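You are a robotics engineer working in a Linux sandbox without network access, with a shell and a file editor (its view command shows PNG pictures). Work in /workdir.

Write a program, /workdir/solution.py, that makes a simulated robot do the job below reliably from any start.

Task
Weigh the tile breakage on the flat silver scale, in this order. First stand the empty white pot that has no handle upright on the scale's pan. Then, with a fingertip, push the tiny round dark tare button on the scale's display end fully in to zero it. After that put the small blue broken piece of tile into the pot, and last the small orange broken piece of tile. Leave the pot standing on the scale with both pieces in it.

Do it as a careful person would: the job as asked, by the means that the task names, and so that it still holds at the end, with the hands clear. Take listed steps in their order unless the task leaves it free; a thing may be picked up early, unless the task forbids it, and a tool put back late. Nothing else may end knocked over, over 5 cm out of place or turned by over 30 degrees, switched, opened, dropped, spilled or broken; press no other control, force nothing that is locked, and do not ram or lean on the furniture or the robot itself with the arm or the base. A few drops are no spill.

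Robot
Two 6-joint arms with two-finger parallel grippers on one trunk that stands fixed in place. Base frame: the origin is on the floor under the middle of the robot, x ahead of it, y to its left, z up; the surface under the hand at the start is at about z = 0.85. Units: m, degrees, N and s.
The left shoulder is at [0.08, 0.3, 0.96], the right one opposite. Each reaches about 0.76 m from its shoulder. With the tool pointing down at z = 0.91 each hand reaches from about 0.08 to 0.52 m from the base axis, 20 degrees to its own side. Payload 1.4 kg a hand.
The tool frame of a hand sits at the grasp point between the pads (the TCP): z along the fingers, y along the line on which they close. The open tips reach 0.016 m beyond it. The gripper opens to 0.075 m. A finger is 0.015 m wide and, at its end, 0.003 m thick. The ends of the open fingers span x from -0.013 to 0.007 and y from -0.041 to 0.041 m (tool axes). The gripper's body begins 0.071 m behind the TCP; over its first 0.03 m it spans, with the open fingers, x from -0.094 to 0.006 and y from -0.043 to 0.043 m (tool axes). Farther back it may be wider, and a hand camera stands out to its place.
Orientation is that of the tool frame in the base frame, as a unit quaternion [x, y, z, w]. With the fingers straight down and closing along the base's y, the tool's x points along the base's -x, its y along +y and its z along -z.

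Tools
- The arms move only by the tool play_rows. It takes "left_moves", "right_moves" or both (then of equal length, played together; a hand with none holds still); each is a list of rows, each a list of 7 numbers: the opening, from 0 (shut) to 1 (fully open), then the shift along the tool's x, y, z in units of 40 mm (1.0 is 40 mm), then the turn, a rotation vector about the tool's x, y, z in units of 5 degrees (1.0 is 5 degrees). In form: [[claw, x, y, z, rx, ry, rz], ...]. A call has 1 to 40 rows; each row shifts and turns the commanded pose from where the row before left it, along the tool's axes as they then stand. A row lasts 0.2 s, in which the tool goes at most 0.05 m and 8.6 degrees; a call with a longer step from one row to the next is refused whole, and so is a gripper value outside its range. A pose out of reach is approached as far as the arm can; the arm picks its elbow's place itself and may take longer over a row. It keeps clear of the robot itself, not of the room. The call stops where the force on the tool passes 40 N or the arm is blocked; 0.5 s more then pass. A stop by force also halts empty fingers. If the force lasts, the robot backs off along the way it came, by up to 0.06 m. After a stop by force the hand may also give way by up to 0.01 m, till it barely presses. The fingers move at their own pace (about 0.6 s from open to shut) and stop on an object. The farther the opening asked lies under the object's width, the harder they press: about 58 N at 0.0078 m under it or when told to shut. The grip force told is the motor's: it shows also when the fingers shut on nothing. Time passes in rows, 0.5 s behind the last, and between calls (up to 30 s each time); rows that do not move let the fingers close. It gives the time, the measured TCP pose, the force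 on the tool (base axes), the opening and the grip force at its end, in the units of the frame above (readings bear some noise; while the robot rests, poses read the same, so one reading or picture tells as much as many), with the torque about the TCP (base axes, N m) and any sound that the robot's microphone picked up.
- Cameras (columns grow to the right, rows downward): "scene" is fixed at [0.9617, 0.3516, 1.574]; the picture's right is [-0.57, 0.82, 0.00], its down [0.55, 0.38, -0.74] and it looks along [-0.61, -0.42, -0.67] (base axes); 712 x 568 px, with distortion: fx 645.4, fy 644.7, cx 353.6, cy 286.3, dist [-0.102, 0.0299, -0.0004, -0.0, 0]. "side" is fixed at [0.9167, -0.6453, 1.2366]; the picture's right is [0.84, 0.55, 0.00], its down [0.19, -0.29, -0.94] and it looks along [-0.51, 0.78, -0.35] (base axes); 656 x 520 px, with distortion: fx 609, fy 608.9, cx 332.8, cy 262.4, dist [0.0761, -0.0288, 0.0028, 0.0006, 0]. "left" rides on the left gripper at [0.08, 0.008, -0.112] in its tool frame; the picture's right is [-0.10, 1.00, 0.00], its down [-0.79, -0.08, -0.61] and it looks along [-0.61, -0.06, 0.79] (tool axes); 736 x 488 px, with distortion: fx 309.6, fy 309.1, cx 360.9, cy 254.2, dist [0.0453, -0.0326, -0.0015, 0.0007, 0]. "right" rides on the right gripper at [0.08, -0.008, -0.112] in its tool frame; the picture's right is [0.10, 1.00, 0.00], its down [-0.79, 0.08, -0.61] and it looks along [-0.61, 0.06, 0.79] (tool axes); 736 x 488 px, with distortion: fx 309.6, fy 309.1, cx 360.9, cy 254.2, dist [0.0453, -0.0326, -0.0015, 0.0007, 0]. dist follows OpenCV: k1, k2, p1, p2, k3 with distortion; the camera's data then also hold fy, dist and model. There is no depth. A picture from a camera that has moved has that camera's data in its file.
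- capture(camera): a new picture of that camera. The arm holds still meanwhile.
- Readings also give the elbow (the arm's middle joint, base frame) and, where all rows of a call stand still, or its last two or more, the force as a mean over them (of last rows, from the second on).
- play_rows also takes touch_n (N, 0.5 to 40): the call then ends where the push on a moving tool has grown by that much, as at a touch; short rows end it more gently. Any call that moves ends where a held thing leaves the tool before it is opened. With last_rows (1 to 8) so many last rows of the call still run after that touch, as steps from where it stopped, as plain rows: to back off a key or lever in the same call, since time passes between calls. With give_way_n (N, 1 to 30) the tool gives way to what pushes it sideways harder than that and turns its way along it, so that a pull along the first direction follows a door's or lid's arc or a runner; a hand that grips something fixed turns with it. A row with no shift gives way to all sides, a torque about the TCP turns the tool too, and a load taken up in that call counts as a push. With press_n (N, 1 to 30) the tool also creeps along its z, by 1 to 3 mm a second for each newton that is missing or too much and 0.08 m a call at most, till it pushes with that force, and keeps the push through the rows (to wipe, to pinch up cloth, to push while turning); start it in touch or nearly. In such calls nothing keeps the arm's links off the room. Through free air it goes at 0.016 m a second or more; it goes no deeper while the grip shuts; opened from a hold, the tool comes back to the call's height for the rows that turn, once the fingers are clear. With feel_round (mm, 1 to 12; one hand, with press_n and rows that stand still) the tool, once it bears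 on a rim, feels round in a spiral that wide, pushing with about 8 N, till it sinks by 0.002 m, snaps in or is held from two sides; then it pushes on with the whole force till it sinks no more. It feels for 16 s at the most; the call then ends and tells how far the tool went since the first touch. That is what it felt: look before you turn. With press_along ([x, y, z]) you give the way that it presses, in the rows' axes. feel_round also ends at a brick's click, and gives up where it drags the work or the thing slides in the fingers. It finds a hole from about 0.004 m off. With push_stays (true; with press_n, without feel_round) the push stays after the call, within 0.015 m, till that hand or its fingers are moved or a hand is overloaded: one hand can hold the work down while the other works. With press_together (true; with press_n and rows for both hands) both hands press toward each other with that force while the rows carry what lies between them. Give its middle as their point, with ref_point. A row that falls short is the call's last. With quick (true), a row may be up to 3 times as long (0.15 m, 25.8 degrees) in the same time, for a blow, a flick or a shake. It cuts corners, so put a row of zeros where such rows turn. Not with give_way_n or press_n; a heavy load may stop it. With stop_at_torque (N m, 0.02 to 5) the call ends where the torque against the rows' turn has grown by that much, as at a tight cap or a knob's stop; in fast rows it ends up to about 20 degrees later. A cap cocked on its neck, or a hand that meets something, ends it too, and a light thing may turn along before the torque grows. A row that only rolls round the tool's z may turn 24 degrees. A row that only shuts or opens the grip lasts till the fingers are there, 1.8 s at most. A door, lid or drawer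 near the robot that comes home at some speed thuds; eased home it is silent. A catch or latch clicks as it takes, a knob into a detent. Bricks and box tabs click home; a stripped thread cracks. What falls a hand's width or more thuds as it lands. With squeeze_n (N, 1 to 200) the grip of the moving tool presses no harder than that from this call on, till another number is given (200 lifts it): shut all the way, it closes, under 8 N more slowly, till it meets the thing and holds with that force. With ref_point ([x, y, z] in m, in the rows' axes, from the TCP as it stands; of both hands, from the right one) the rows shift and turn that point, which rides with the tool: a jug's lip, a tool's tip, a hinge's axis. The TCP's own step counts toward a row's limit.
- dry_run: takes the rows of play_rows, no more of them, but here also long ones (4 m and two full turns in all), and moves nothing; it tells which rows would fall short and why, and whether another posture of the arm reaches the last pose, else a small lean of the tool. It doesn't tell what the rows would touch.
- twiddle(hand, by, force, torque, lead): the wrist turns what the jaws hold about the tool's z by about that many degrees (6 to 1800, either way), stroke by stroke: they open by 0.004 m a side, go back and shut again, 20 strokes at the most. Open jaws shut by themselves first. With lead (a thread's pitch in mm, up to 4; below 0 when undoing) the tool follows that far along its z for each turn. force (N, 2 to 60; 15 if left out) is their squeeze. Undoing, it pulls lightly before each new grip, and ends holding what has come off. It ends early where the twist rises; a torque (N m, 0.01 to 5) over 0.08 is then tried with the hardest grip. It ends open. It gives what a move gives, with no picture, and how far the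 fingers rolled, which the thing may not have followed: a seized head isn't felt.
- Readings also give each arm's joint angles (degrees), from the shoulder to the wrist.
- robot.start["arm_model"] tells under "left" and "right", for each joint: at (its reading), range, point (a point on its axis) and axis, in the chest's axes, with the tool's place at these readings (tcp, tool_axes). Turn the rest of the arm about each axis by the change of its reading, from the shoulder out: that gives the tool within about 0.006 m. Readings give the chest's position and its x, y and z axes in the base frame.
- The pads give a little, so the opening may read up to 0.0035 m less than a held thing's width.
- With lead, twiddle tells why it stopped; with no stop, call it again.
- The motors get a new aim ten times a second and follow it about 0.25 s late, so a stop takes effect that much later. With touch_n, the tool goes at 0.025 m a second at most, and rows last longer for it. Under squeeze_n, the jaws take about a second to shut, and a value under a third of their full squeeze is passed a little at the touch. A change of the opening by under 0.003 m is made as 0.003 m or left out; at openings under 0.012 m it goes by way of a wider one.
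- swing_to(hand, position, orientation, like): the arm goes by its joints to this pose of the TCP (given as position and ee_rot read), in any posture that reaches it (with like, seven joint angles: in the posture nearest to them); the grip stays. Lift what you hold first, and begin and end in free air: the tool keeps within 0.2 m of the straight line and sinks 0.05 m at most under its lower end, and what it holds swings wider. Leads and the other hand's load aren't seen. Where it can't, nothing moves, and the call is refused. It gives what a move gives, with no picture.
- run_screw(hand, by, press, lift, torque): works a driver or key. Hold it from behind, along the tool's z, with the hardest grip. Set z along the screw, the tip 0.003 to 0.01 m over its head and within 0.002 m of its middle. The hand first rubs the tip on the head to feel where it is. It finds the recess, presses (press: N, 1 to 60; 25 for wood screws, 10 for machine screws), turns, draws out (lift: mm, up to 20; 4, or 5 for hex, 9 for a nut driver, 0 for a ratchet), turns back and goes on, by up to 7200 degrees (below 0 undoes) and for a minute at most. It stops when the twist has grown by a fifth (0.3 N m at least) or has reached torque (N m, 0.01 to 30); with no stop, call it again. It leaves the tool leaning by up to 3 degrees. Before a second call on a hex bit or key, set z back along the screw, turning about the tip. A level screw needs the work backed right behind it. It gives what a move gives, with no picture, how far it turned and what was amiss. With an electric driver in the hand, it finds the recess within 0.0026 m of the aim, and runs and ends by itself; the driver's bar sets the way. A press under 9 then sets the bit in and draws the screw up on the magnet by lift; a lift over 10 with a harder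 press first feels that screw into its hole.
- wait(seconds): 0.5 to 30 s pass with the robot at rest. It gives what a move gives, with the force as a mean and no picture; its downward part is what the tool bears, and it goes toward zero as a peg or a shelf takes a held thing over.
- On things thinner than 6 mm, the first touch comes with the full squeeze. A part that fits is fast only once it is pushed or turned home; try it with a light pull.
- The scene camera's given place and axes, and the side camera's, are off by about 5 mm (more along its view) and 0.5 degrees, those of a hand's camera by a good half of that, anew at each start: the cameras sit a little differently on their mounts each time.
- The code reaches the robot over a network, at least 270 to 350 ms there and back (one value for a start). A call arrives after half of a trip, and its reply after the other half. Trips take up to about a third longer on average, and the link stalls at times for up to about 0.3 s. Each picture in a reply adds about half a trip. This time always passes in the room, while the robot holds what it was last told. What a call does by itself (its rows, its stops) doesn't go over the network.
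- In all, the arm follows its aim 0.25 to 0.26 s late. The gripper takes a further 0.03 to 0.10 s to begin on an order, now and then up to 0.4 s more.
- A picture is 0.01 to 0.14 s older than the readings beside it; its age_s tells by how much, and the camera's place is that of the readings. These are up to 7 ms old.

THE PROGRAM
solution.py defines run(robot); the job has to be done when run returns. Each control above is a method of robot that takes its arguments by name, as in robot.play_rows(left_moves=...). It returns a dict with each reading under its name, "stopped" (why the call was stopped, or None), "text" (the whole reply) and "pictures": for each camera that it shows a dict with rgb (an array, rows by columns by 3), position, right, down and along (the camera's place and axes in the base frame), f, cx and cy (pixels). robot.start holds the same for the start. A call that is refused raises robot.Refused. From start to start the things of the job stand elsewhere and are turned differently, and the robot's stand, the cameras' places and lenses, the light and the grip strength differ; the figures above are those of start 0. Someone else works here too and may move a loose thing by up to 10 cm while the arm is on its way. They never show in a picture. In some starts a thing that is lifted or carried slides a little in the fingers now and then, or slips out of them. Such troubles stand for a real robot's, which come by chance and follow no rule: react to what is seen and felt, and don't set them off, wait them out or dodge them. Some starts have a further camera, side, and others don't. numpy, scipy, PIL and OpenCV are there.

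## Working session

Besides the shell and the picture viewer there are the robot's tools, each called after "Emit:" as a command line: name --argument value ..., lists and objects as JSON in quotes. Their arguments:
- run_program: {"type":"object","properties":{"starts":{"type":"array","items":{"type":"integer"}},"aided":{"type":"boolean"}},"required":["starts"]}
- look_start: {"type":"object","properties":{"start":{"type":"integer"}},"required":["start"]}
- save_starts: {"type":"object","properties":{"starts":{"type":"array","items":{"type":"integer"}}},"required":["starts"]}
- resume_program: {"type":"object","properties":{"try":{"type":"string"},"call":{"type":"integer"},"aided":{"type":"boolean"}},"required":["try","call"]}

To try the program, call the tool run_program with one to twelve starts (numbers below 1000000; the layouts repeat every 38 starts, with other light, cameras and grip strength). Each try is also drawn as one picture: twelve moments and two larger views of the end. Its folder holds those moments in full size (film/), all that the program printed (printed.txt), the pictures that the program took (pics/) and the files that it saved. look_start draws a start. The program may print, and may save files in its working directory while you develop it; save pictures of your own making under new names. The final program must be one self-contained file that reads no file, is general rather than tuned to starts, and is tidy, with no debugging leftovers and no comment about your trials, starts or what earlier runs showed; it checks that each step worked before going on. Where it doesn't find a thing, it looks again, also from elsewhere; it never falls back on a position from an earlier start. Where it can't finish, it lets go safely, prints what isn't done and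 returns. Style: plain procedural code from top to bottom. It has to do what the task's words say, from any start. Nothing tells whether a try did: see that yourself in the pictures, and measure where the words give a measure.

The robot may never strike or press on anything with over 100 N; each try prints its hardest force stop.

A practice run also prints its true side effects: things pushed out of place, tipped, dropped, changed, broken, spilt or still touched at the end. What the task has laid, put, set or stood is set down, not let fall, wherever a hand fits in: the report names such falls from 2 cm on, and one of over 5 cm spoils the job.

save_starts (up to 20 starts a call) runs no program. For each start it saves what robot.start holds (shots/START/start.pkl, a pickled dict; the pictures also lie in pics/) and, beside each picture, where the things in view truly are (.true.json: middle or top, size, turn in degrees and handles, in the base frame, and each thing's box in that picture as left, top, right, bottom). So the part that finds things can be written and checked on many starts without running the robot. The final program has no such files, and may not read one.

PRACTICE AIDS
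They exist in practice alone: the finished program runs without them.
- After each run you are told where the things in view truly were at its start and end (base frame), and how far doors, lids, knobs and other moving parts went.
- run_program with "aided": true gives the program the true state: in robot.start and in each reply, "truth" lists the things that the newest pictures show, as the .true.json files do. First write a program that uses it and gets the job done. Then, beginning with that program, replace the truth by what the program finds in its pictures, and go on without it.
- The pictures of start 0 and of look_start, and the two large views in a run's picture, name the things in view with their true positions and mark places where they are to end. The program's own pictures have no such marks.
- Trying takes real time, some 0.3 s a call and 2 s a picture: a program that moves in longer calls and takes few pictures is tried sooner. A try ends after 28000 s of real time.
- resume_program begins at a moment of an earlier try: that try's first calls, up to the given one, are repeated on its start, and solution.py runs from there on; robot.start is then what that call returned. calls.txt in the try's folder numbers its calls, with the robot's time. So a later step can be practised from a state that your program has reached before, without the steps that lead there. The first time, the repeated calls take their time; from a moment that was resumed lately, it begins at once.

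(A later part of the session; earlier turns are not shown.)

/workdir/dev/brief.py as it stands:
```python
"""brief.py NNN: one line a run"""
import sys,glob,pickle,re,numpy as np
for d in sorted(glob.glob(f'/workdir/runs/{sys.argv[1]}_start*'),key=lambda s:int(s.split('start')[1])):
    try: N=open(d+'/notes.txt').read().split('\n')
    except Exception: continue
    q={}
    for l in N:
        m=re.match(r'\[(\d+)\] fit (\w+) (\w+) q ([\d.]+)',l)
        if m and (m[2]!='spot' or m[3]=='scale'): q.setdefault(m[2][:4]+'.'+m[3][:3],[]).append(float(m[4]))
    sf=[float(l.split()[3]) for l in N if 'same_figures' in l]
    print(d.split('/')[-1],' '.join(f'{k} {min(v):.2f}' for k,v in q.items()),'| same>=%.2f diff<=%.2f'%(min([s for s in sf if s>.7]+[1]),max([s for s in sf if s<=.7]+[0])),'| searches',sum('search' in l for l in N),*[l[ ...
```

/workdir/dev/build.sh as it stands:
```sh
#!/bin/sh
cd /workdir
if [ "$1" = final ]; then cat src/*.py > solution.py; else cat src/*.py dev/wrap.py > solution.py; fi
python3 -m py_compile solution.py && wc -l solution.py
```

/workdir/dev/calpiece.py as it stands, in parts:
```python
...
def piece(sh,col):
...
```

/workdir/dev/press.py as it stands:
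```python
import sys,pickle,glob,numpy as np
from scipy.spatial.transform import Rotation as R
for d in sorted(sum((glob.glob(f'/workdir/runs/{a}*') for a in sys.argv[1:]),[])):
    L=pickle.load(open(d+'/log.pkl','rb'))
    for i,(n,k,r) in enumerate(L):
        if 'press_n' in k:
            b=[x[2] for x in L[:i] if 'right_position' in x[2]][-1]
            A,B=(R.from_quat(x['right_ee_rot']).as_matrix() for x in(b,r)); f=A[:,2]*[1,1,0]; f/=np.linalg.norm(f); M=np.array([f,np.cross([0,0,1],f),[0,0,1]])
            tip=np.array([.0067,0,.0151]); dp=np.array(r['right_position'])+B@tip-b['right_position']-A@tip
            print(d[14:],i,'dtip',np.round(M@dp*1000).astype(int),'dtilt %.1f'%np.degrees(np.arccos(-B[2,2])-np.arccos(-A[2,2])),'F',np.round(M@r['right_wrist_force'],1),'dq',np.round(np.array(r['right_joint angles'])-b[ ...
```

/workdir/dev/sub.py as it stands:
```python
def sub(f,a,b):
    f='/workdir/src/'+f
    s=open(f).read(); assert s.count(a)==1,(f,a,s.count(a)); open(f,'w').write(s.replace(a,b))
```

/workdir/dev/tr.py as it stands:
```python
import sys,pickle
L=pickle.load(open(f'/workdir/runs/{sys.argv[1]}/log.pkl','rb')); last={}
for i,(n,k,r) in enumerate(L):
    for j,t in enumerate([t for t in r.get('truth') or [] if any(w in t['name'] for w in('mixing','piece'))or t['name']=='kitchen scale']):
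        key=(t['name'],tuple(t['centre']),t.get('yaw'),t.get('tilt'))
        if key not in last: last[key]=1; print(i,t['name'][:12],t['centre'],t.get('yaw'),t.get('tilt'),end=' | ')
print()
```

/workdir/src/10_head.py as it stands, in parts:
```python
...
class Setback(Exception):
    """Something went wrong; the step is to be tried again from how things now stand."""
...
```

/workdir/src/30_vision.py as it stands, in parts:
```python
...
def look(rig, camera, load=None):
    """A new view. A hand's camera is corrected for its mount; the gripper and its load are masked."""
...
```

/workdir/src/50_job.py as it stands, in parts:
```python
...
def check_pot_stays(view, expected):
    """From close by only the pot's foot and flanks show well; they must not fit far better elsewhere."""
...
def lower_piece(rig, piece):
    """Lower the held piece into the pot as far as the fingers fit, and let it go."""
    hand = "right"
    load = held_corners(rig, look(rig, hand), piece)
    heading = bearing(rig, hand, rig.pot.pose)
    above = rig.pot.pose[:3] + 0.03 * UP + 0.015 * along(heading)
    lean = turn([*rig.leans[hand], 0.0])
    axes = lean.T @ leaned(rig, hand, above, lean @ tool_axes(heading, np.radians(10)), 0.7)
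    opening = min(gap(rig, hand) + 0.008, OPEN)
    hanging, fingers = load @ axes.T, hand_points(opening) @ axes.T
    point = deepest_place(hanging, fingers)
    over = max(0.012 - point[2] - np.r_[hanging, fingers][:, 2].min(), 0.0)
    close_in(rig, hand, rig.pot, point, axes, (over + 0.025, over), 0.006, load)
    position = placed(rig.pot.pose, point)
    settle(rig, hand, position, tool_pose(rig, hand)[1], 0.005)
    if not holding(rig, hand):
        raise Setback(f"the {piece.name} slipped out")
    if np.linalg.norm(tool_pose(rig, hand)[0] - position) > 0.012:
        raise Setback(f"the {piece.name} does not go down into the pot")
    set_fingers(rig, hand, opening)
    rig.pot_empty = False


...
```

Emit:
run_program --starts '[200,202,205,206,209,210,211,213,214,216]' --aided true

```text
start 200: the program ran to its end; ended at 212 s after 117 calls; force stops 0; side effects: none; picture: runs/020_start200/film.png
truly, at the start (base frame, m): mixing pot middle [0.512, 0.234, 0.908], turned -153.0 degrees; kitchen scale pan top [0.558, -0.05, 0.868], turned -90.0 degrees; kitchen scale tare button middle [0.454, -0.105, 0.869], slid to -0.0 (shut 0.0, open 0.002); broken tile piece middle [0.44, -0.313, 0.859], turned 32.0 degrees; broken tile piece middle [0.527, -0.364, 0.859], turned 101.0 degrees; kitchen scale middle [0.54, -0.05, 0.859], turned -90.0 degrees; sanding block middle [0.75, -0.37, 0.865], turned -5.0 degrees; cloth drawer middle [0.638, -0.07, 0.698], slid to 0.0 (shut 0.0, open 0.36); sample drawer middle [0.638, -0.54, 0.698], slid to 0.0 (shut 0.0, open 0.36); sponge middle [0.74, -0.5, 0.866]; flower tile middle [0.77, -0.15, 0.859], turned -92.0 degrees; tool drawer middle [0.638, 0.475, 0.698], slid to 0.0 (shut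 0.0, open 0.36); paint brush middle [0.57, -0.7, 0.858], turned -85.0 degrees
truly, at the end (base frame, m): mixing pot middle [0.563, -0.045, 0.926], turned -177.0 degrees; kitchen scale pan top [0.558, -0.05, 0.868], turned -90.0 degrees; kitchen scale tare button middle [0.454, -0.105, 0.869], slid to -0.0 (shut 0.0, open 0.002); broken tile piece middle [0.566, -0.041, 0.881], turned 18.0 degrees; broken tile piece middle [0.572, -0.056, 0.899], turned -173.0 degrees; paint brush middle [0.57, -0.7, 0.858], turned -85.0 degrees
truly, parts that move: kitchen scale tare button slides from 0 (shut) to 2 (open) mm: -0 at the start, -0 to 2 on the way, -0 at the end; cloth drawer slides from 0 (shut) to 360 (open) mm: 0 at the start, 0 to 0 on the way, 0 at the end; sample drawer slides from 0 (shut) to 360 (open) mm: 0 at the start, 0 to 0 on the way, 0 at the end; tool drawer slides from 0 (shut) to 360 (open) mm: 0 at the start, 0 to 0 on the way, 0 at the end

start 202: the program ran to its end; ended at 232 s after 133 calls; force stops 0; side effects: none; picture: runs/020_start202/film.png
truly, at the start (base frame, m): mixing pot middle [0.465, 0.276, 0.908], turned 145.0 degrees; kitchen scale pan top [0.558, -0.05, 0.868], turned -90.0 degrees; kitchen scale tare button middle [0.454, -0.105, 0.869], slid to -0.0 (shut 0.0, open 0.002); broken tile piece middle [0.436, -0.236, 0.859], turned 21.0 degrees; broken tile piece middle [0.542, -0.298, 0.859], turned 68.0 degrees; kitchen scale middle [0.54, -0.05, 0.859], turned -90.0 degrees; sanding block middle [0.75, -0.37, 0.865], turned -5.0 degrees; cloth drawer middle [0.638, -0.07, 0.698], slid to 0.0 (shut 0.0, open 0.36); sample drawer middle [0.638, -0.54, 0.698], slid to 0.0 (shut 0.0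, open 0.36); sponge middle [0.74, -0.5, 0.866]; flower tile middle [0.77, -0.15, 0.859], turned -92.0 degrees; tool drawer middle [0.638, 0.475, 0.698], slid to 0.0 (shut 0.0, open 0.36); paint brush middle [0.57, -0.7, 0.858], turned -85.0 degrees
truly, at the end (base frame, m): mixing pot middle [0.568, -0.047, 0.926], turned 110.0 degrees; kitchen scale pan top [0.558, -0.05, 0.868], turned -90.0 degrees; kitchen scale tare button middle [0.454, -0.105, 0.869], slid to -0.0 (shut 0.0, open 0.002); broken tile piece middle [0.572, -0.038, 0.881], turned 11.0 degrees; broken tile piece middle [0.572, -0.051, 0.899], turned 16.0 degrees; paint brush middle [0.57, -0.7, 0.858], turned -85.0 degrees
truly, parts that move: kitchen scale tare button slides from 0 (shut) to 2 (open) mm: -0 at the start, -0 to 2 on the way, -0 at the end; cloth drawer slides from 0 (shut) to 360 (open) mm: 0 at the start, 0 to 0 on the way, 0 at the end; sample drawer slides from 0 (shut) to 360 (open) mm: 0 at the start, 0 to 0 on the way, 0 at the end; tool drawer slides from 0 (shut) to 360 (open) mm: 0 at the start, 0 to 0 on the way, 0 at the end

start 205: the program ran to its end; ended at 221 s after 129 calls; force stops 0; side effects: none; picture: runs/020_start205/film.png
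truly, at the start (base frame, m): mixing pot middle [0.534, 0.271, 0.908], turned -140.0 degrees; kitchen scale pan top [0.608, 0.0, 0.868], turned -90.0 degrees; kitchen scale tare button middle [0.504, -0.055, 0.869], slid to -0.0 (shut 0.0, open 0.002); broken tile piece middle [0.541, -0.135, 0.859], turned -170.0 degrees; broken tile piece middle [0.584, -0.307, 0.859], turned -165.0 degrees; kitchen scale middle [0.59, 0.0, 0.859], turned -90.0 degrees; sample drawer middle [0.688, -0.49, 0.698], slid to 0.0 (shut 0.0, open 0.36); sanding block middle [0.8, -0.32, 0.865], turned -5.0 degrees; sponge middle [0.79, -0.45, 0.866]; paint brush middle [0.62, -0.65, 0.858], turned -85.0 degrees; cloth drawer middle [0.688, -0.02, 0.698], slid to 0.0 (shut 0.0, open 0.36)
truly, at the end (base frame, m): mixing pot middle [0.621, 0.007, 0.926], turned -171.0 degrees; kitchen scale pan top [0.608, 0.0, 0.868], turned -90.0 degrees; kitchen scale tare button middle [0.504, -0.055, 0.869], slid to -0.0 (shut 0.0, open 0.002); broken tile piece middle [0.636, 0.007, 0.881], turned -88.0 degrees; broken tile piece middle [0.618, 0.006, 0.899], turned -169.0 degrees; paint brush middle [0.62, -0.65, 0.858], turned -85.0 degrees
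truly, parts that move: kitchen scale tare button slides from 0 (shut) to 2 (open) mm: -0 at the start, -0 to 2 on the way, -0 at the end; sample drawer slides from 0 (shut) to 360 (open) mm: 0 at the start, 0 to 0 on the way, 0 at the end; cloth drawer slides from 0 (shut) to 360 (open) mm: 0 at the start, 0 to 0 on the way, 0 at the end; tool drawer slides from 0 (shut) to 360 (open) mm: 0 at the start, 0 to 0 on the way, 0 at the end

start 206: the program ran to its end; ended at 212 s after 113 calls; force stops 0; side effects: none; picture: runs/020_start206/film.png
truly, at the start (base frame, m): mixing pot middle [0.582, 0.15, 0.908], turned -30.0 degrees; kitchen scale pan top [0.558, -0.05, 0.868], turned -90.0 degrees; kitchen scale tare button middle [0.454, -0.105, 0.869], slid to -0.0 (shut 0.0, open 0.002); broken tile piece middle [0.479, -0.213, 0.859], turned 83.0 degrees; broken tile piece middle [0.628, -0.28, 0.859], turned -168.0 degrees; kitchen scale middle [0.54, -0.05, 0.859], turned -90.0 degrees; tool drawer middle [0.638, 0.475, 0.698], slid to 0.0 (shut 0.0, open 0.36); sanding block middle [0.75, -0.37, 0.865], turned -5.0 degrees; cloth drawer middle [0.638, -0.07, 0.698], slid to 0.0 (shut 0.0, open 0.36); sample drawer middle [0.638, -0.54, 0.698], slid to 0.0 (shut 0.0, open 0.36); hand mould middle [0.79, 0.32, 0.867], turned -90.0 degrees; sponge middle [0.74, -0.5, 0.866]; flower tile middle [0.77, -0.15, 0.859], turned -92.0 degrees; ring stencil middle [0.78, 0.1, 0.883], turned -86.0 degrees; paint brush middle [0.57, -0.7, 0.858], turned -85.0 degrees; unpressed blue-faced cake middle [0.77, 0.55, 0.863], turned -87.0 degrees
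truly, at the end (base frame, m): mixing pot middle [0.566, -0.051, 0.926], turned -56.0 degrees; kitchen scale pan top [0.558, -0.05, 0.868], turned -90.0 degrees; kitchen scale tare button middle [0.454, -0.105, 0.869], slid to -0.0 (shut 0.0, open 0.002); broken tile piece middle [0.563, -0.044, 0.881], turned 52.0 degrees; broken tile piece middle [0.568, -0.051, 0.899], turned -149.0 degrees; paint brush middle [0.57, -0.7, 0.858], turned -85.0 degrees
truly, parts that move: kitchen scale tare button slides from 0 (shut) to 2 (open) mm: -0 at the start, -0 to 2 on the way, -0 at the end; tool drawer slides from 0 (shut) to 360 (open) mm: 0 at the start, 0 to 0 on the way, 0 at the end; cloth drawer slides from 0 (shut) to 360 (open) mm: 0 at the start, 0 to 0 on the way, 0 at the end; sample drawer slides from 0 (shut) to 360 (open) mm: 0 at the start, 0 to 0 on the way, 0 at the end

start 209: the program ran to its end; ended at 219 s after 114 calls; force stops 0; side effects: none; picture: runs/020_start209/film.png
truly, at the start (base frame, m): mixing pot middle [0.596, 0.229, 0.908], turned -69.0 degrees; kitchen scale pan top [0.608, -0.05, 0.868], turned -90.0 degrees; kitchen scale tare button middle [0.504, -0.105, 0.869], slid to -0.0 (shut 0.0, open 0.002); broken tile piece middle [0.578, -0.252, 0.859], turned 180.0 degrees; broken tile piece middle [0.688, -0.262, 0.859], turned 158.0 degrees; kitchen scale middle [0.59, -0.05, 0.859], turned -90.0 degrees; tool drawer middle [0.688, 0.475, 0.698], slid to 0.0 (shut 0.0, open 0.36); sanding block middle [0.8, -0.37, 0.865], turned -5.0 degrees; cloth drawer middle [0.688, -0.07, 0.698], slid to 0.0 (shut 0.0, open 0.36); sample drawer middle [0.688, -0.54, 0.698], slid to 0.0 (shut 0.0, open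 0.36); sponge middle [0.79, -0.5, 0.866]; hand mould middle [0.84, 0.32, 0.867], turned -90.0 degrees; flower tile middle [0.82, -0.15, 0.859], turned -92.0 degrees
truly, at the end (base frame, m): mixing pot middle [0.617, -0.048, 0.926], turned -105.0 degrees; kitchen scale pan top [0.608, -0.05, 0.868], turned -90.0 degrees; kitchen scale tare button middle [0.504, -0.105, 0.869], slid to -0.0 (shut 0.0, open 0.002); broken tile piece middle [0.628, -0.057, 0.881], turned -155.0 degrees; broken tile piece middle [0.615, -0.046, 0.899], turned -156.0 degrees
truly, parts that move: kitchen scale tare button slides from 0 (shut) to 2 (open) mm: -0 at the start, -0 to 2 on the way, -0 at the end; tool drawer slides from 0 (shut) to 360 (open) mm: 0 at the start, 0 to 0 on the way, 0 at the end; cloth drawer slides from 0 (shut) to 360 (open) mm: 0 at the start, 0 to 0 on the way, 0 at the end; sample drawer slides from 0 (shut) to 360 (open) mm: 0 at the start, 0 to 0 on the way, 0 at the end

start 210: the program ran to its end; ended at 246 s after 129 calls; force stops 0; side effects: none; picture: runs/020_start210/film.png
truly, at the start (base frame, m): mixing pot middle [0.429, 0.293, 0.908], turned 4.0 degrees; kitchen scale pan top [0.508, 0.0, 0.868], turned -90.0 degrees; kitchen scale tare button middle [0.404, -0.055, 0.869], slid to -0.0 (shut 0.0, open 0.002); broken tile piece middle [0.395, -0.174, 0.859], turned -107.0 degrees; broken tile piece middle [0.54, -0.219, 0.859], turned -145.0 degrees; hand mould middle [0.74, 0.37, 0.867], turned -90.0 degrees; ring stencil middle [0.73, 0.15, 0.883], turned -86.0 degrees; kitchen scale middle [0.49, 0.0, 0.859], turned -90.0 degrees; sanding block middle [0.7, -0.32, 0.865], turned -5.0 degrees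; sample drawer middle [0.588, -0.49, 0.698], slid to 0.0 (shut 0.0, open 0.36); sponge middle [0.69, -0.45, 0.866]; paint brush middle [0.52, -0.65, 0.858], turned -85.0 degrees; unpressed blue-faced cake middle [0.72, 0.6, 0.863], turned -87.0 degrees; cloth drawer middle [0.588, -0.02, 0.698], slid to 0.0 (shut 0.0, open 0.36); flower tile middle [0.72, -0.1, 0.859], turned -92.0 degrees
truly, at the end (base frame, m): mixing pot middle [0.512, 0.001, 0.926], turned -19.0 degrees; kitchen scale pan top [0.508, 0.0, 0.868], turned -90.0 degrees; kitchen scale tare button middle [0.404, -0.055, 0.869], slid to -0.0 (shut 0.0, open 0.002); broken tile piece middle [0.51, 0.002, 0.881], turned -143.0 degrees; broken tile piece middle [0.51, -0.005, 0.899], turned -149.0 degrees; paint brush middle [0.52, -0.65, 0.858], turned -85.0 degrees
truly, parts that move: kitchen scale tare button slides from 0 (shut) to 2 (open) mm: -0 at the start, -0 to 2 on the way, -0 at the end; sample drawer slides from 0 (shut) to 360 (open) mm: 0 at the start, 0 to 0 on the way, 0 at the end; cloth drawer slides from 0 (shut) to 360 (open) mm: 0 at the start, 0 to 0 on the way, 0 at the end; tool drawer slides from 0 (shut) to 360 (open) mm: 0 at the start, 0 to 0 on the way, 0 at the end
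Setback: the pot is no longer where it was

start 211: the program ran to its end; ended at 282 s after 153 calls; force stops 0; side effects: none; picture: runs/020_start211/film.png
truly, at the start (base frame, m): mixing pot middle [0.47, 0.301, 0.908], turned -158.0 degrees; kitchen scale pan top [0.558, 0.0, 0.868], turned -90.0 degrees; kitchen scale tare button middle [0.454, -0.055, 0.869], slid to -0.0 (shut 0.0, open 0.002); broken tile piece middle [0.435, -0.158, 0.859], turned -94.0 degrees; broken tile piece middle [0.514, -0.271, 0.859], turned 90.0 degrees; kitchen scale middle [0.54, 0.0, 0.859], turned -90.0 degrees; sanding block middle [0.75, -0.32, 0.865], turned -5.0 degrees; sample drawer middle [0.638, -0.49, 0.698], slid to 0.0 (shut 0.0, open 0.36); sponge middle [0.74, -0.45, 0.866]; paint brush middle [0.57, -0.65, 0.858], turned -85.0 degrees; cloth drawer middle [0.638, -0.02, 0.698], slid to 0.0 (shut 0.0, open 0.36); flower tile middle [0.77, -0.1, 0.859], turned -92.0 degrees; tool drawer middle [0.638, 0.525, 0.698], slid to 0.0 (shut 0.0, open 0.36)
truly, at the end (base frame, m): mixing pot middle [0.572, 0.003, 0.926], turned 169.0 degrees; kitchen scale pan top [0.558, 0.0, 0.868], turned -90.0 degrees; kitchen scale tare button middle [0.454, -0.055, 0.869], slid to -0.0 (shut 0.0, open 0.002); broken tile piece middle [0.58, -0.001, 0.881], turned -150.0 degrees; broken tile piece middle [0.576, 0.002, 0.899], turned 41.0 degrees; paint brush middle [0.57, -0.65, 0.858], turned -85.0 degrees
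truly, parts that move: kitchen scale tare button slides from 0 (shut) to 2 (open) mm: -0 at the start, -0 to 2 on the way, -0 at the end; sample drawer slides from 0 (shut) to 360 (open) mm: 0 at the start, 0 to 0 on the way, 0 at the end; cloth drawer slides from 0 (shut) to 360 (open) mm: 0 at the start, 0 to 0 on the way, 0 at the end; tool drawer slides from 0 (shut) to 360 (open) mm: 0 at the start, 0 to 0 on the way, 0 at the end
Setback: the pot is no longer where it was

start 213: the program ran to its end; ended at 216 s after 120 calls; force stops 0; side effects: none; picture: runs/020_start213/film.png
truly, at the start (base frame, m): mixing pot middle [0.51, 0.237, 0.908], turned -65.0 degrees; kitchen scale pan top [0.558, -0.05, 0.868], turned -90.0 degrees; kitchen scale tare button middle [0.454, -0.105, 0.869], slid to -0.0 (shut 0.0, open 0.002); broken tile piece middle [0.573, -0.195, 0.859], turned -80.0 degrees; broken tile piece middle [0.644, -0.293, 0.859], turned -67.0 degrees; kitchen scale middle [0.54, -0.05, 0.859], turned -90.0 degrees; sanding block middle [0.75, -0.37, 0.865], turned -5.0 degrees; cloth drawer middle [0.638, -0.07, 0.698], slid to 0.0 (shut 0.0, open 0.36); sample drawer middle [0.638, -0.54, 0.698], slid to 0.0 (shut 0.0, open 0.36); sponge middle [0.74, -0.5, 0.866]; flower tile middle [0.77, -0.15, 0.859], turned -92.0 degrees; tool drawer middle [0.638, 0.475, 0.698], slid to 0.0 (shut 0.0, open 0.36); paint brush middle [0.57, -0.7, 0.858], turned -85.0 degrees
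truly, at the end (base frame, m): mixing pot middle [0.557, -0.047, 0.926], turned -99.0 degrees; kitchen scale pan top [0.558, -0.05, 0.868], turned -90.0 degrees; kitchen scale tare button middle [0.454, -0.105, 0.869], slid to -0.0 (shut 0.0, open 0.002); broken tile piece middle [0.572, -0.053, 0.881], turned -97.0 degrees; broken tile piece middle [0.564, -0.049, 0.899], turned -82.0 degrees; paint brush middle [0.57, -0.7, 0.858], turned -85.0 degrees
truly, parts that move: kitchen scale tare button slides from 0 (shut) to 2 (open) mm: -0 at the start, -0 to 2 on the way, -0 at the end; cloth drawer slides from 0 (shut) to 360 (open) mm: 0 at the start, 0 to 0 on the way, 0 at the end; sample drawer slides from 0 (shut) to 360 (open) mm: 0 at the start, 0 to 0 on the way, 0 at the end; tool drawer slides from 0 (shut) to 360 (open) mm: 0 at the start, 0 to 0 on the way, 0 at the end

start 214: the program ran to its end; ended at 212 s after 123 calls; force stops 0; side effects: none; picture: runs/020_start214/film.png
truly, at the start (base frame, m): mixing pot middle [0.507, 0.268, 0.908], turned 38.0 degrees; kitchen scale pan top [0.558, 0.0, 0.868], turned -90.0 degrees; kitchen scale tare button middle [0.454, -0.055, 0.869], slid to -0.0 (shut 0.0, open 0.002); broken tile piece middle [0.456, -0.143, 0.859], turned -1.0 degrees; broken tile piece middle [0.601, -0.192, 0.859], turned -2.0 degrees; kitchen scale middle [0.54, 0.0, 0.859], turned -90.0 degrees; sanding block middle [0.75, -0.32, 0.865], turned -5.0 degrees; sample drawer middle [0.638, -0.49, 0.698], slid to 0.0 (shut 0.0, open 0.36); sponge middle [0.74, -0.45, 0.866]; paint brush middle [0.57, -0.65, 0.858], turned -85.0 degrees; cloth drawer middle [0.638, -0.02, 0.698], slid to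 0.0 (shut 0.0, open 0.36); flower tile middle [0.77, -0.1, 0.859], turned -92.0 degrees; tool drawer middle [0.638, 0.525, 0.698], slid to 0.0 (shut 0.0, open 0.36)
truly, at the end (base frame, m): mixing pot middle [0.563, 0.004, 0.926], turned 7.0 degrees; kitchen scale pan top [0.558, 0.0, 0.868], turned -90.0 degrees; kitchen scale tare button middle [0.454, -0.055, 0.869], slid to -0.0 (shut 0.0, open 0.002); broken tile piece middle [0.562, 0.016, 0.881], turned 36.0 degrees; broken tile piece middle [0.557, 0.006, 0.899], turned 27.0 degrees; paint brush middle [0.57, -0.65, 0.858], turned -85.0 degrees
truly, parts that move: kitchen scale tare button slides from 0 (shut) to 2 (open) mm: -0 at the start, -0 to 2 on the way, -0 at the end; sample drawer slides from 0 (shut) to 360 (open) mm: 0 at the start, 0 to 0 on the way, 0 at the end; cloth drawer slides from 0 (shut) to 360 (open) mm: 0 at the start, 0 to 0 on the way, 0 at the end; tool drawer slides from 0 (shut) to 360 (open) mm: 0 at the start, 0 to 0 on the way, 0 at the end

start 216: the program ran to its end; ended at 202 s after 116 calls; force stops 0; side effects: none; picture: runs/020_start216/film.png
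truly, at the start (base frame, m): mixing pot middle [0.588, 0.158, 0.908], turned 56.0 degrees; kitchen scale pan top [0.558, -0.05, 0.868], turned -90.0 degrees; kitchen scale tare button middle [0.454, -0.105, 0.869], slid to -0.0 (shut 0.0, open 0.002); broken tile piece middle [0.573, -0.216, 0.859], turned -153.0 degrees; broken tile piece middle [0.632, -0.301, 0.859], turned 168.0 degrees; kitchen scale middle [0.54, -0.05, 0.859], turned -90.0 degrees; tool drawer middle [0.638, 0.475, 0.698], slid to 0.0 (shut 0.0, open 0.36); sanding block middle [0.75, -0.37, 0.865], turned -5.0 degrees; cloth drawer middle [0.638, -0.07, 0.698], slid to 0.0 (shut 0.0, open 0.36); sample drawer middle [0.638, -0.54, 0.698], slid to 0.0 (shut 0.0, open 0.36); hand mould middle [0.79, 0.32, 0.867], turned -90.0 degrees; sponge middle [0.74, -0.5, 0.866]; flower tile middle [0.77, -0.15, 0.859], turned -92.0 degrees; ring stencil middle [0.78, 0.1, 0.883], turned -86.0 degrees; paint brush middle [0.57, -0.7, 0.858], turned -85.0 degrees; unpressed blue-faced cake middle [0.77, 0.55, 0.863], turned -87.0 degrees
truly, at the end (base frame, m): mixing pot middle [0.563, -0.046, 0.926], turned 31.0 degrees; kitchen scale pan top [0.558, -0.05, 0.868], turned -90.0 degrees; kitchen scale tare button middle [0.454, -0.105, 0.869], slid to -0.0 (shut 0.0, open 0.002); broken tile piece middle [0.566, -0.046, 0.881], turned -155.0 degrees; broken tile piece middle [0.56, -0.054, 0.899], turned -153.0 degrees; paint brush middle [0.57, -0.7, 0.858], turned -85.0 degrees
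truly, parts that move: kitchen scale tare button slides from 0 (shut) to 2 (open) mm: -0 at the start, -0 to 2 on the way, -0 at the end; tool drawer slides from 0 (shut) to 360 (open) mm: 0 at the start, 0 to 0 on the way, 0 at the end; cloth drawer slides from 0 (shut) to 360 (open) mm: 0 at the start, 0 to 0 on the way, 0 at the end; sample drawer slides from 0 (shut) to 360 (open) mm: 0 at the start, 0 to 0 on the way, 0 at the end
```

```bash
cd /workdir; python3 dev/brief.py 020 | cut -c1-220; python3 dev/rel.py 020 | cut -c1-110; python3 dev/press.py 020 | cut -c1-160; for s in 210 211; do python3 dev/tr.py 020_start$s | tr '|' '\n' | grep pot | cut -c1-60 | sed 's/mixing pot//' | tr '\n' '|'; echo; done
```

```text
020_start200 spot.sca 0.81 foll.pot 0.83 stan.pot 0.79 foll.sca 0.79 foll.blu 0.73 held.blu 0.77 foll.ora 0.76 held.ora 0.86 | same>=1.00 diff<=0.25 | searches 5
020_start202 spot.sca 0.73 foll.pot 0.67 stan.pot 0.66 foll.sca 0.77 foll.blu 0.59 held.blu 0.63 foll.ora 0.70 held.ora 0.79 | same>=1.00 diff<=0.30 | searches 5
020_start205 spot.sca 0.82 foll.pot 0.84 stan.pot 0.73 foll.sca 0.77 foll.blu 0.70 held.blu 0.79 foll.ora 0.71 held.ora 0.79 | same>=0.99 diff<=0.22 | searches 5
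020_start206 spot.sca 0.81 foll.pot 0.73 stan.pot 0.79 foll.sca 0.78 foll.blu 0.72 held.blu 0.78 foll.ora 0.72 held.ora 0.75 | same>=1.00 diff<=0.23 | searches 6
020_start209 spot.sca 0.79 foll.pot 0.83 stan.pot 0.76 foll.sca 0.80 foll.blu 0.70 held.blu 0.72 foll.ora 0.71 held.ora 0.78 | same>=0.99 diff<=0.22 | searches 5
020_start210 spot.sca 0.81 foll.pot 0.21 stan.pot 0.74 foll.sca 0.80 foll.blu 0.67 held.blu 0.76 foll.ora 0.70 held.ora 0.76 | same>=0.99 diff<=0.22 | searches 7 [21] close_in SETBACK the pot is no longer where it was
020_start211 spot.sca 0.75 foll.pot 0.75 stan.pot 0.71 foll.sca 0.70 foll.blu 0.66 held.blu 0.68 foll.ora 0.68 held.ora 0.77 | same>=0.99 diff<=0.32 | searches 6 [43] check_pot_stays SETBACK the pot is no longer where it
020_start213 spot.sca 0.81 foll.pot 0.76 stan.pot 0.80 foll.sca 0.79 foll.blu 0.76 held.blu 0.73 foll.ora 0.82 held.ora 0.76 | same>=1.00 diff<=0.22 | searches 5
020_start214 spot.sca 0.82 foll.pot 0.82 stan.pot 0.77 foll.sca 0.77 foll.blu 0.72 held.blu 0.72 foll.ora 0.73 held.ora 0.70 | same>=1.00 diff<=0.22 | searches 5
020_start216 spot.sca 0.80 foll.pot 0.85 stan.pot 0.84 foll.sca 0.80 foll.blu 0.72 held.blu 0.82 foll.ora 0.76 held.ora 0.73 | same>=0.99 diff<=0.23 | searches 5
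020_start200 [-2, -2, -10] el 67 minel 51 shift 1 | [-8, -4, 6] el 66 minel 56 shift 0
020_start202 [-7, -1, -9] el 62 minel 28 shift 2 | [-2, 0, -12] el 65 minel 39 shift 0
020_start205 [0, -3, 6] el 64 minel 54 shift 9 | [0, -1, 2] el 62 minel 44 shift 1
020_start206 [-5, 0, -14] el 62 minel 37 shift 1 | [-2, -2, -6] el 66 minel 44 shift 1
020_start209 [-1, -1, 5] el 62 minel 48 shift 2 | [-4, -3, -4] el 66 minel 53 shift 1
020_start210 [-4, -4, -2] el 66 minel 43 shift 4 | [-6, -4, 1] el 68 minel 49 shift 1
020_start211 [-6, -4, 3] el 68 minel 52 shift 1 | [-4, 0, -10] el 65 minel 42 shift 1
020_start213 [12, -9, -9] el 58 minel 40 shift 0 | [9, -5, -9] el 59 minel 36 shift 0
020_start214 [-4, 0, -5] el 63 minel 47 shift 2 | [-3, 2, -9] el 61 minel 46 shift 0
020_start216 [-6, -4, 0] el 66 minel 49 shift 3 | [-4, -4, 0] el 66 minel 56 shift 0
020_start200 52 dtip [ -2   0 -15] dtilt 0.8 F [-0.7 -0.7  9.2] dq [ 0.   0.6  3.6 -5.   0. ] True
020_start202 58 dtip [  5   1 -14] dtilt 2.5 F [-0.4 -1.   6.6] dq [ 0.1  0.8  3.9 -7.4  0.2] True
020_start205 51 dtip [  3   0 -15] dtilt 2.2 F [ 1.3 -0.1  7.8] dq [ 0.1  0.3  4.2 -6.7  0.3] True
020_start206 52 dtip [ -2   0 -14] dtilt 0.9 F [-1.6 -0.2  9.1] dq [ 0.1  0.5  3.3 -4.6  0.1] True
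020_start209 52 dtip [  1   0 -15] dtilt 1.5 F [1.5 0.4 7.3] dq [ 0.   0.4  4.  -6.   0. ] True
020_start210 68 dtip [ -1   0 -11] dtilt 0.9 F [-1.7 -0.1  8.5] dq [ 0.1  0.3  2.8 -4.   0. ] True
020_start211 89 dtip [ -2   1 -16] dtilt 1.1 F [0.3 0.8 8. ] dq [ 0.1  0.4  4.  -5.5  0.1] True
020_start213 51 dtip [ -2   1 -13] dtilt 0.6 F [-1.1 -0.6  8.4] dq [ 0.1  0.4  3.  -4.1  0.1] True
020_start214 56 dtip [ -1   1 -15] dtilt 1.4 F [-0.8 -0.8  7.9] dq [ 0.2  0.2  3.9 -5.4  0. ] True
020_start216 54 dtip [  2   0 -13] dtilt 2.0 F [-0.6 -0.1  7.4] dq [ 0.   0.4  3.8 -6.2  0. ] True
0  [0.429, 0.293, 0.908] 4.0 0 | 18  [0.431, 0.225, 0.908] 6.0 0 | 42  [0.429, 0.225, 0.91] 4.0 3 | 43  [0.425, 0.225, 0.945] 4.0 3 | 44  [0.426, 0.225, 0.95] 4.0 3 | 45  [0.511, 0.005, 0.959] -18.0 2 | 47  [0.508, 0.004, 0.934] -19.0 2 | 48  [0.508, 0.004, 0.927] -19.0 2 | 49  [0.508, 0.005, 0.927] -19.0 2 | 52  [0.508, 0.003, 0.926] -18.0 0 | 96  [0.512, 0.002, 0.926] -19.0 0 | 123  [0.512, 0.001, 0.926] -19.0 0 |
0  [0.47, 0.301, 0.908] -158.0 0 | 25  [0.465, 0.3, 0.91] -163.0 3 | 26  [0.46, 0.299, 0.939] -163.0 3 | 27  [0.464, 0.3, 0.95] -163.0 3 | 28  [0.564, 0.012, 0.96] 168.0 6 | 29  [0.564, 0.011, 0.96] 168.0 6 | 30  [0.558, 0.01, 0.928] 168.0 3 | 31  [0.557, 0.01, 0.929] 168.0 5 | 32  [0.558, 0.008, 0.929] 168.0 5 | 35  [0.561, 0.006, 0.926] 169.0 0 | 41  [0.554, 0.009, 0.926] 169.0 0 | 42  [0.503, 0.026, 0.926] 169.0 0 | 62  [0.498, 0.029, 0.927] 164.0 2 | 63  [0.495, 0.03, 0.947] 164.0 2 | 64  [0.499, 0.028, 0.959] 164.0 2 | 65  [0.499, 0.028, 0.958] 164.0 2 | 66  [0.552, 0.003, 0.949] 165.0 1 | 67  [0.552, 0.003, 0.95] 165.0 1 | 68  [0.564, 0.007, 0.929] 166.0 2 | 69  [0.569, 0.004, 0.927] 166.0 2 | 70  [0.568, 0.004, 0.927] 166.0 3 | 71  [0.568, 0.004, 0.928] 166.0 3 | 73  [0.57, 0.002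, 0.926] 168.0 0 | 74  [0.57, 0.004, 0.926] 169.0 0 | 116  [0.571, 0.004, 0.926] 169.0 0 | 146  [0.572, 0.003, 0.926] 169.0 0 |
```

```bash
cd /workdir; python3 - <<'E'
import sys; sys.path.insert(0,'dev')
from sub import sub
sub('50_job.py','''        raise Setback(f"the {piece.name} does not go down into the pot")
''','''        raise Setback(f"the {piece.name} does not go down into the pot")
    check_pot_stays(look(rig, hand, load), rig.pot.seen)
''')
E
dev/build.sh
```

```text
1117 solution.py
```

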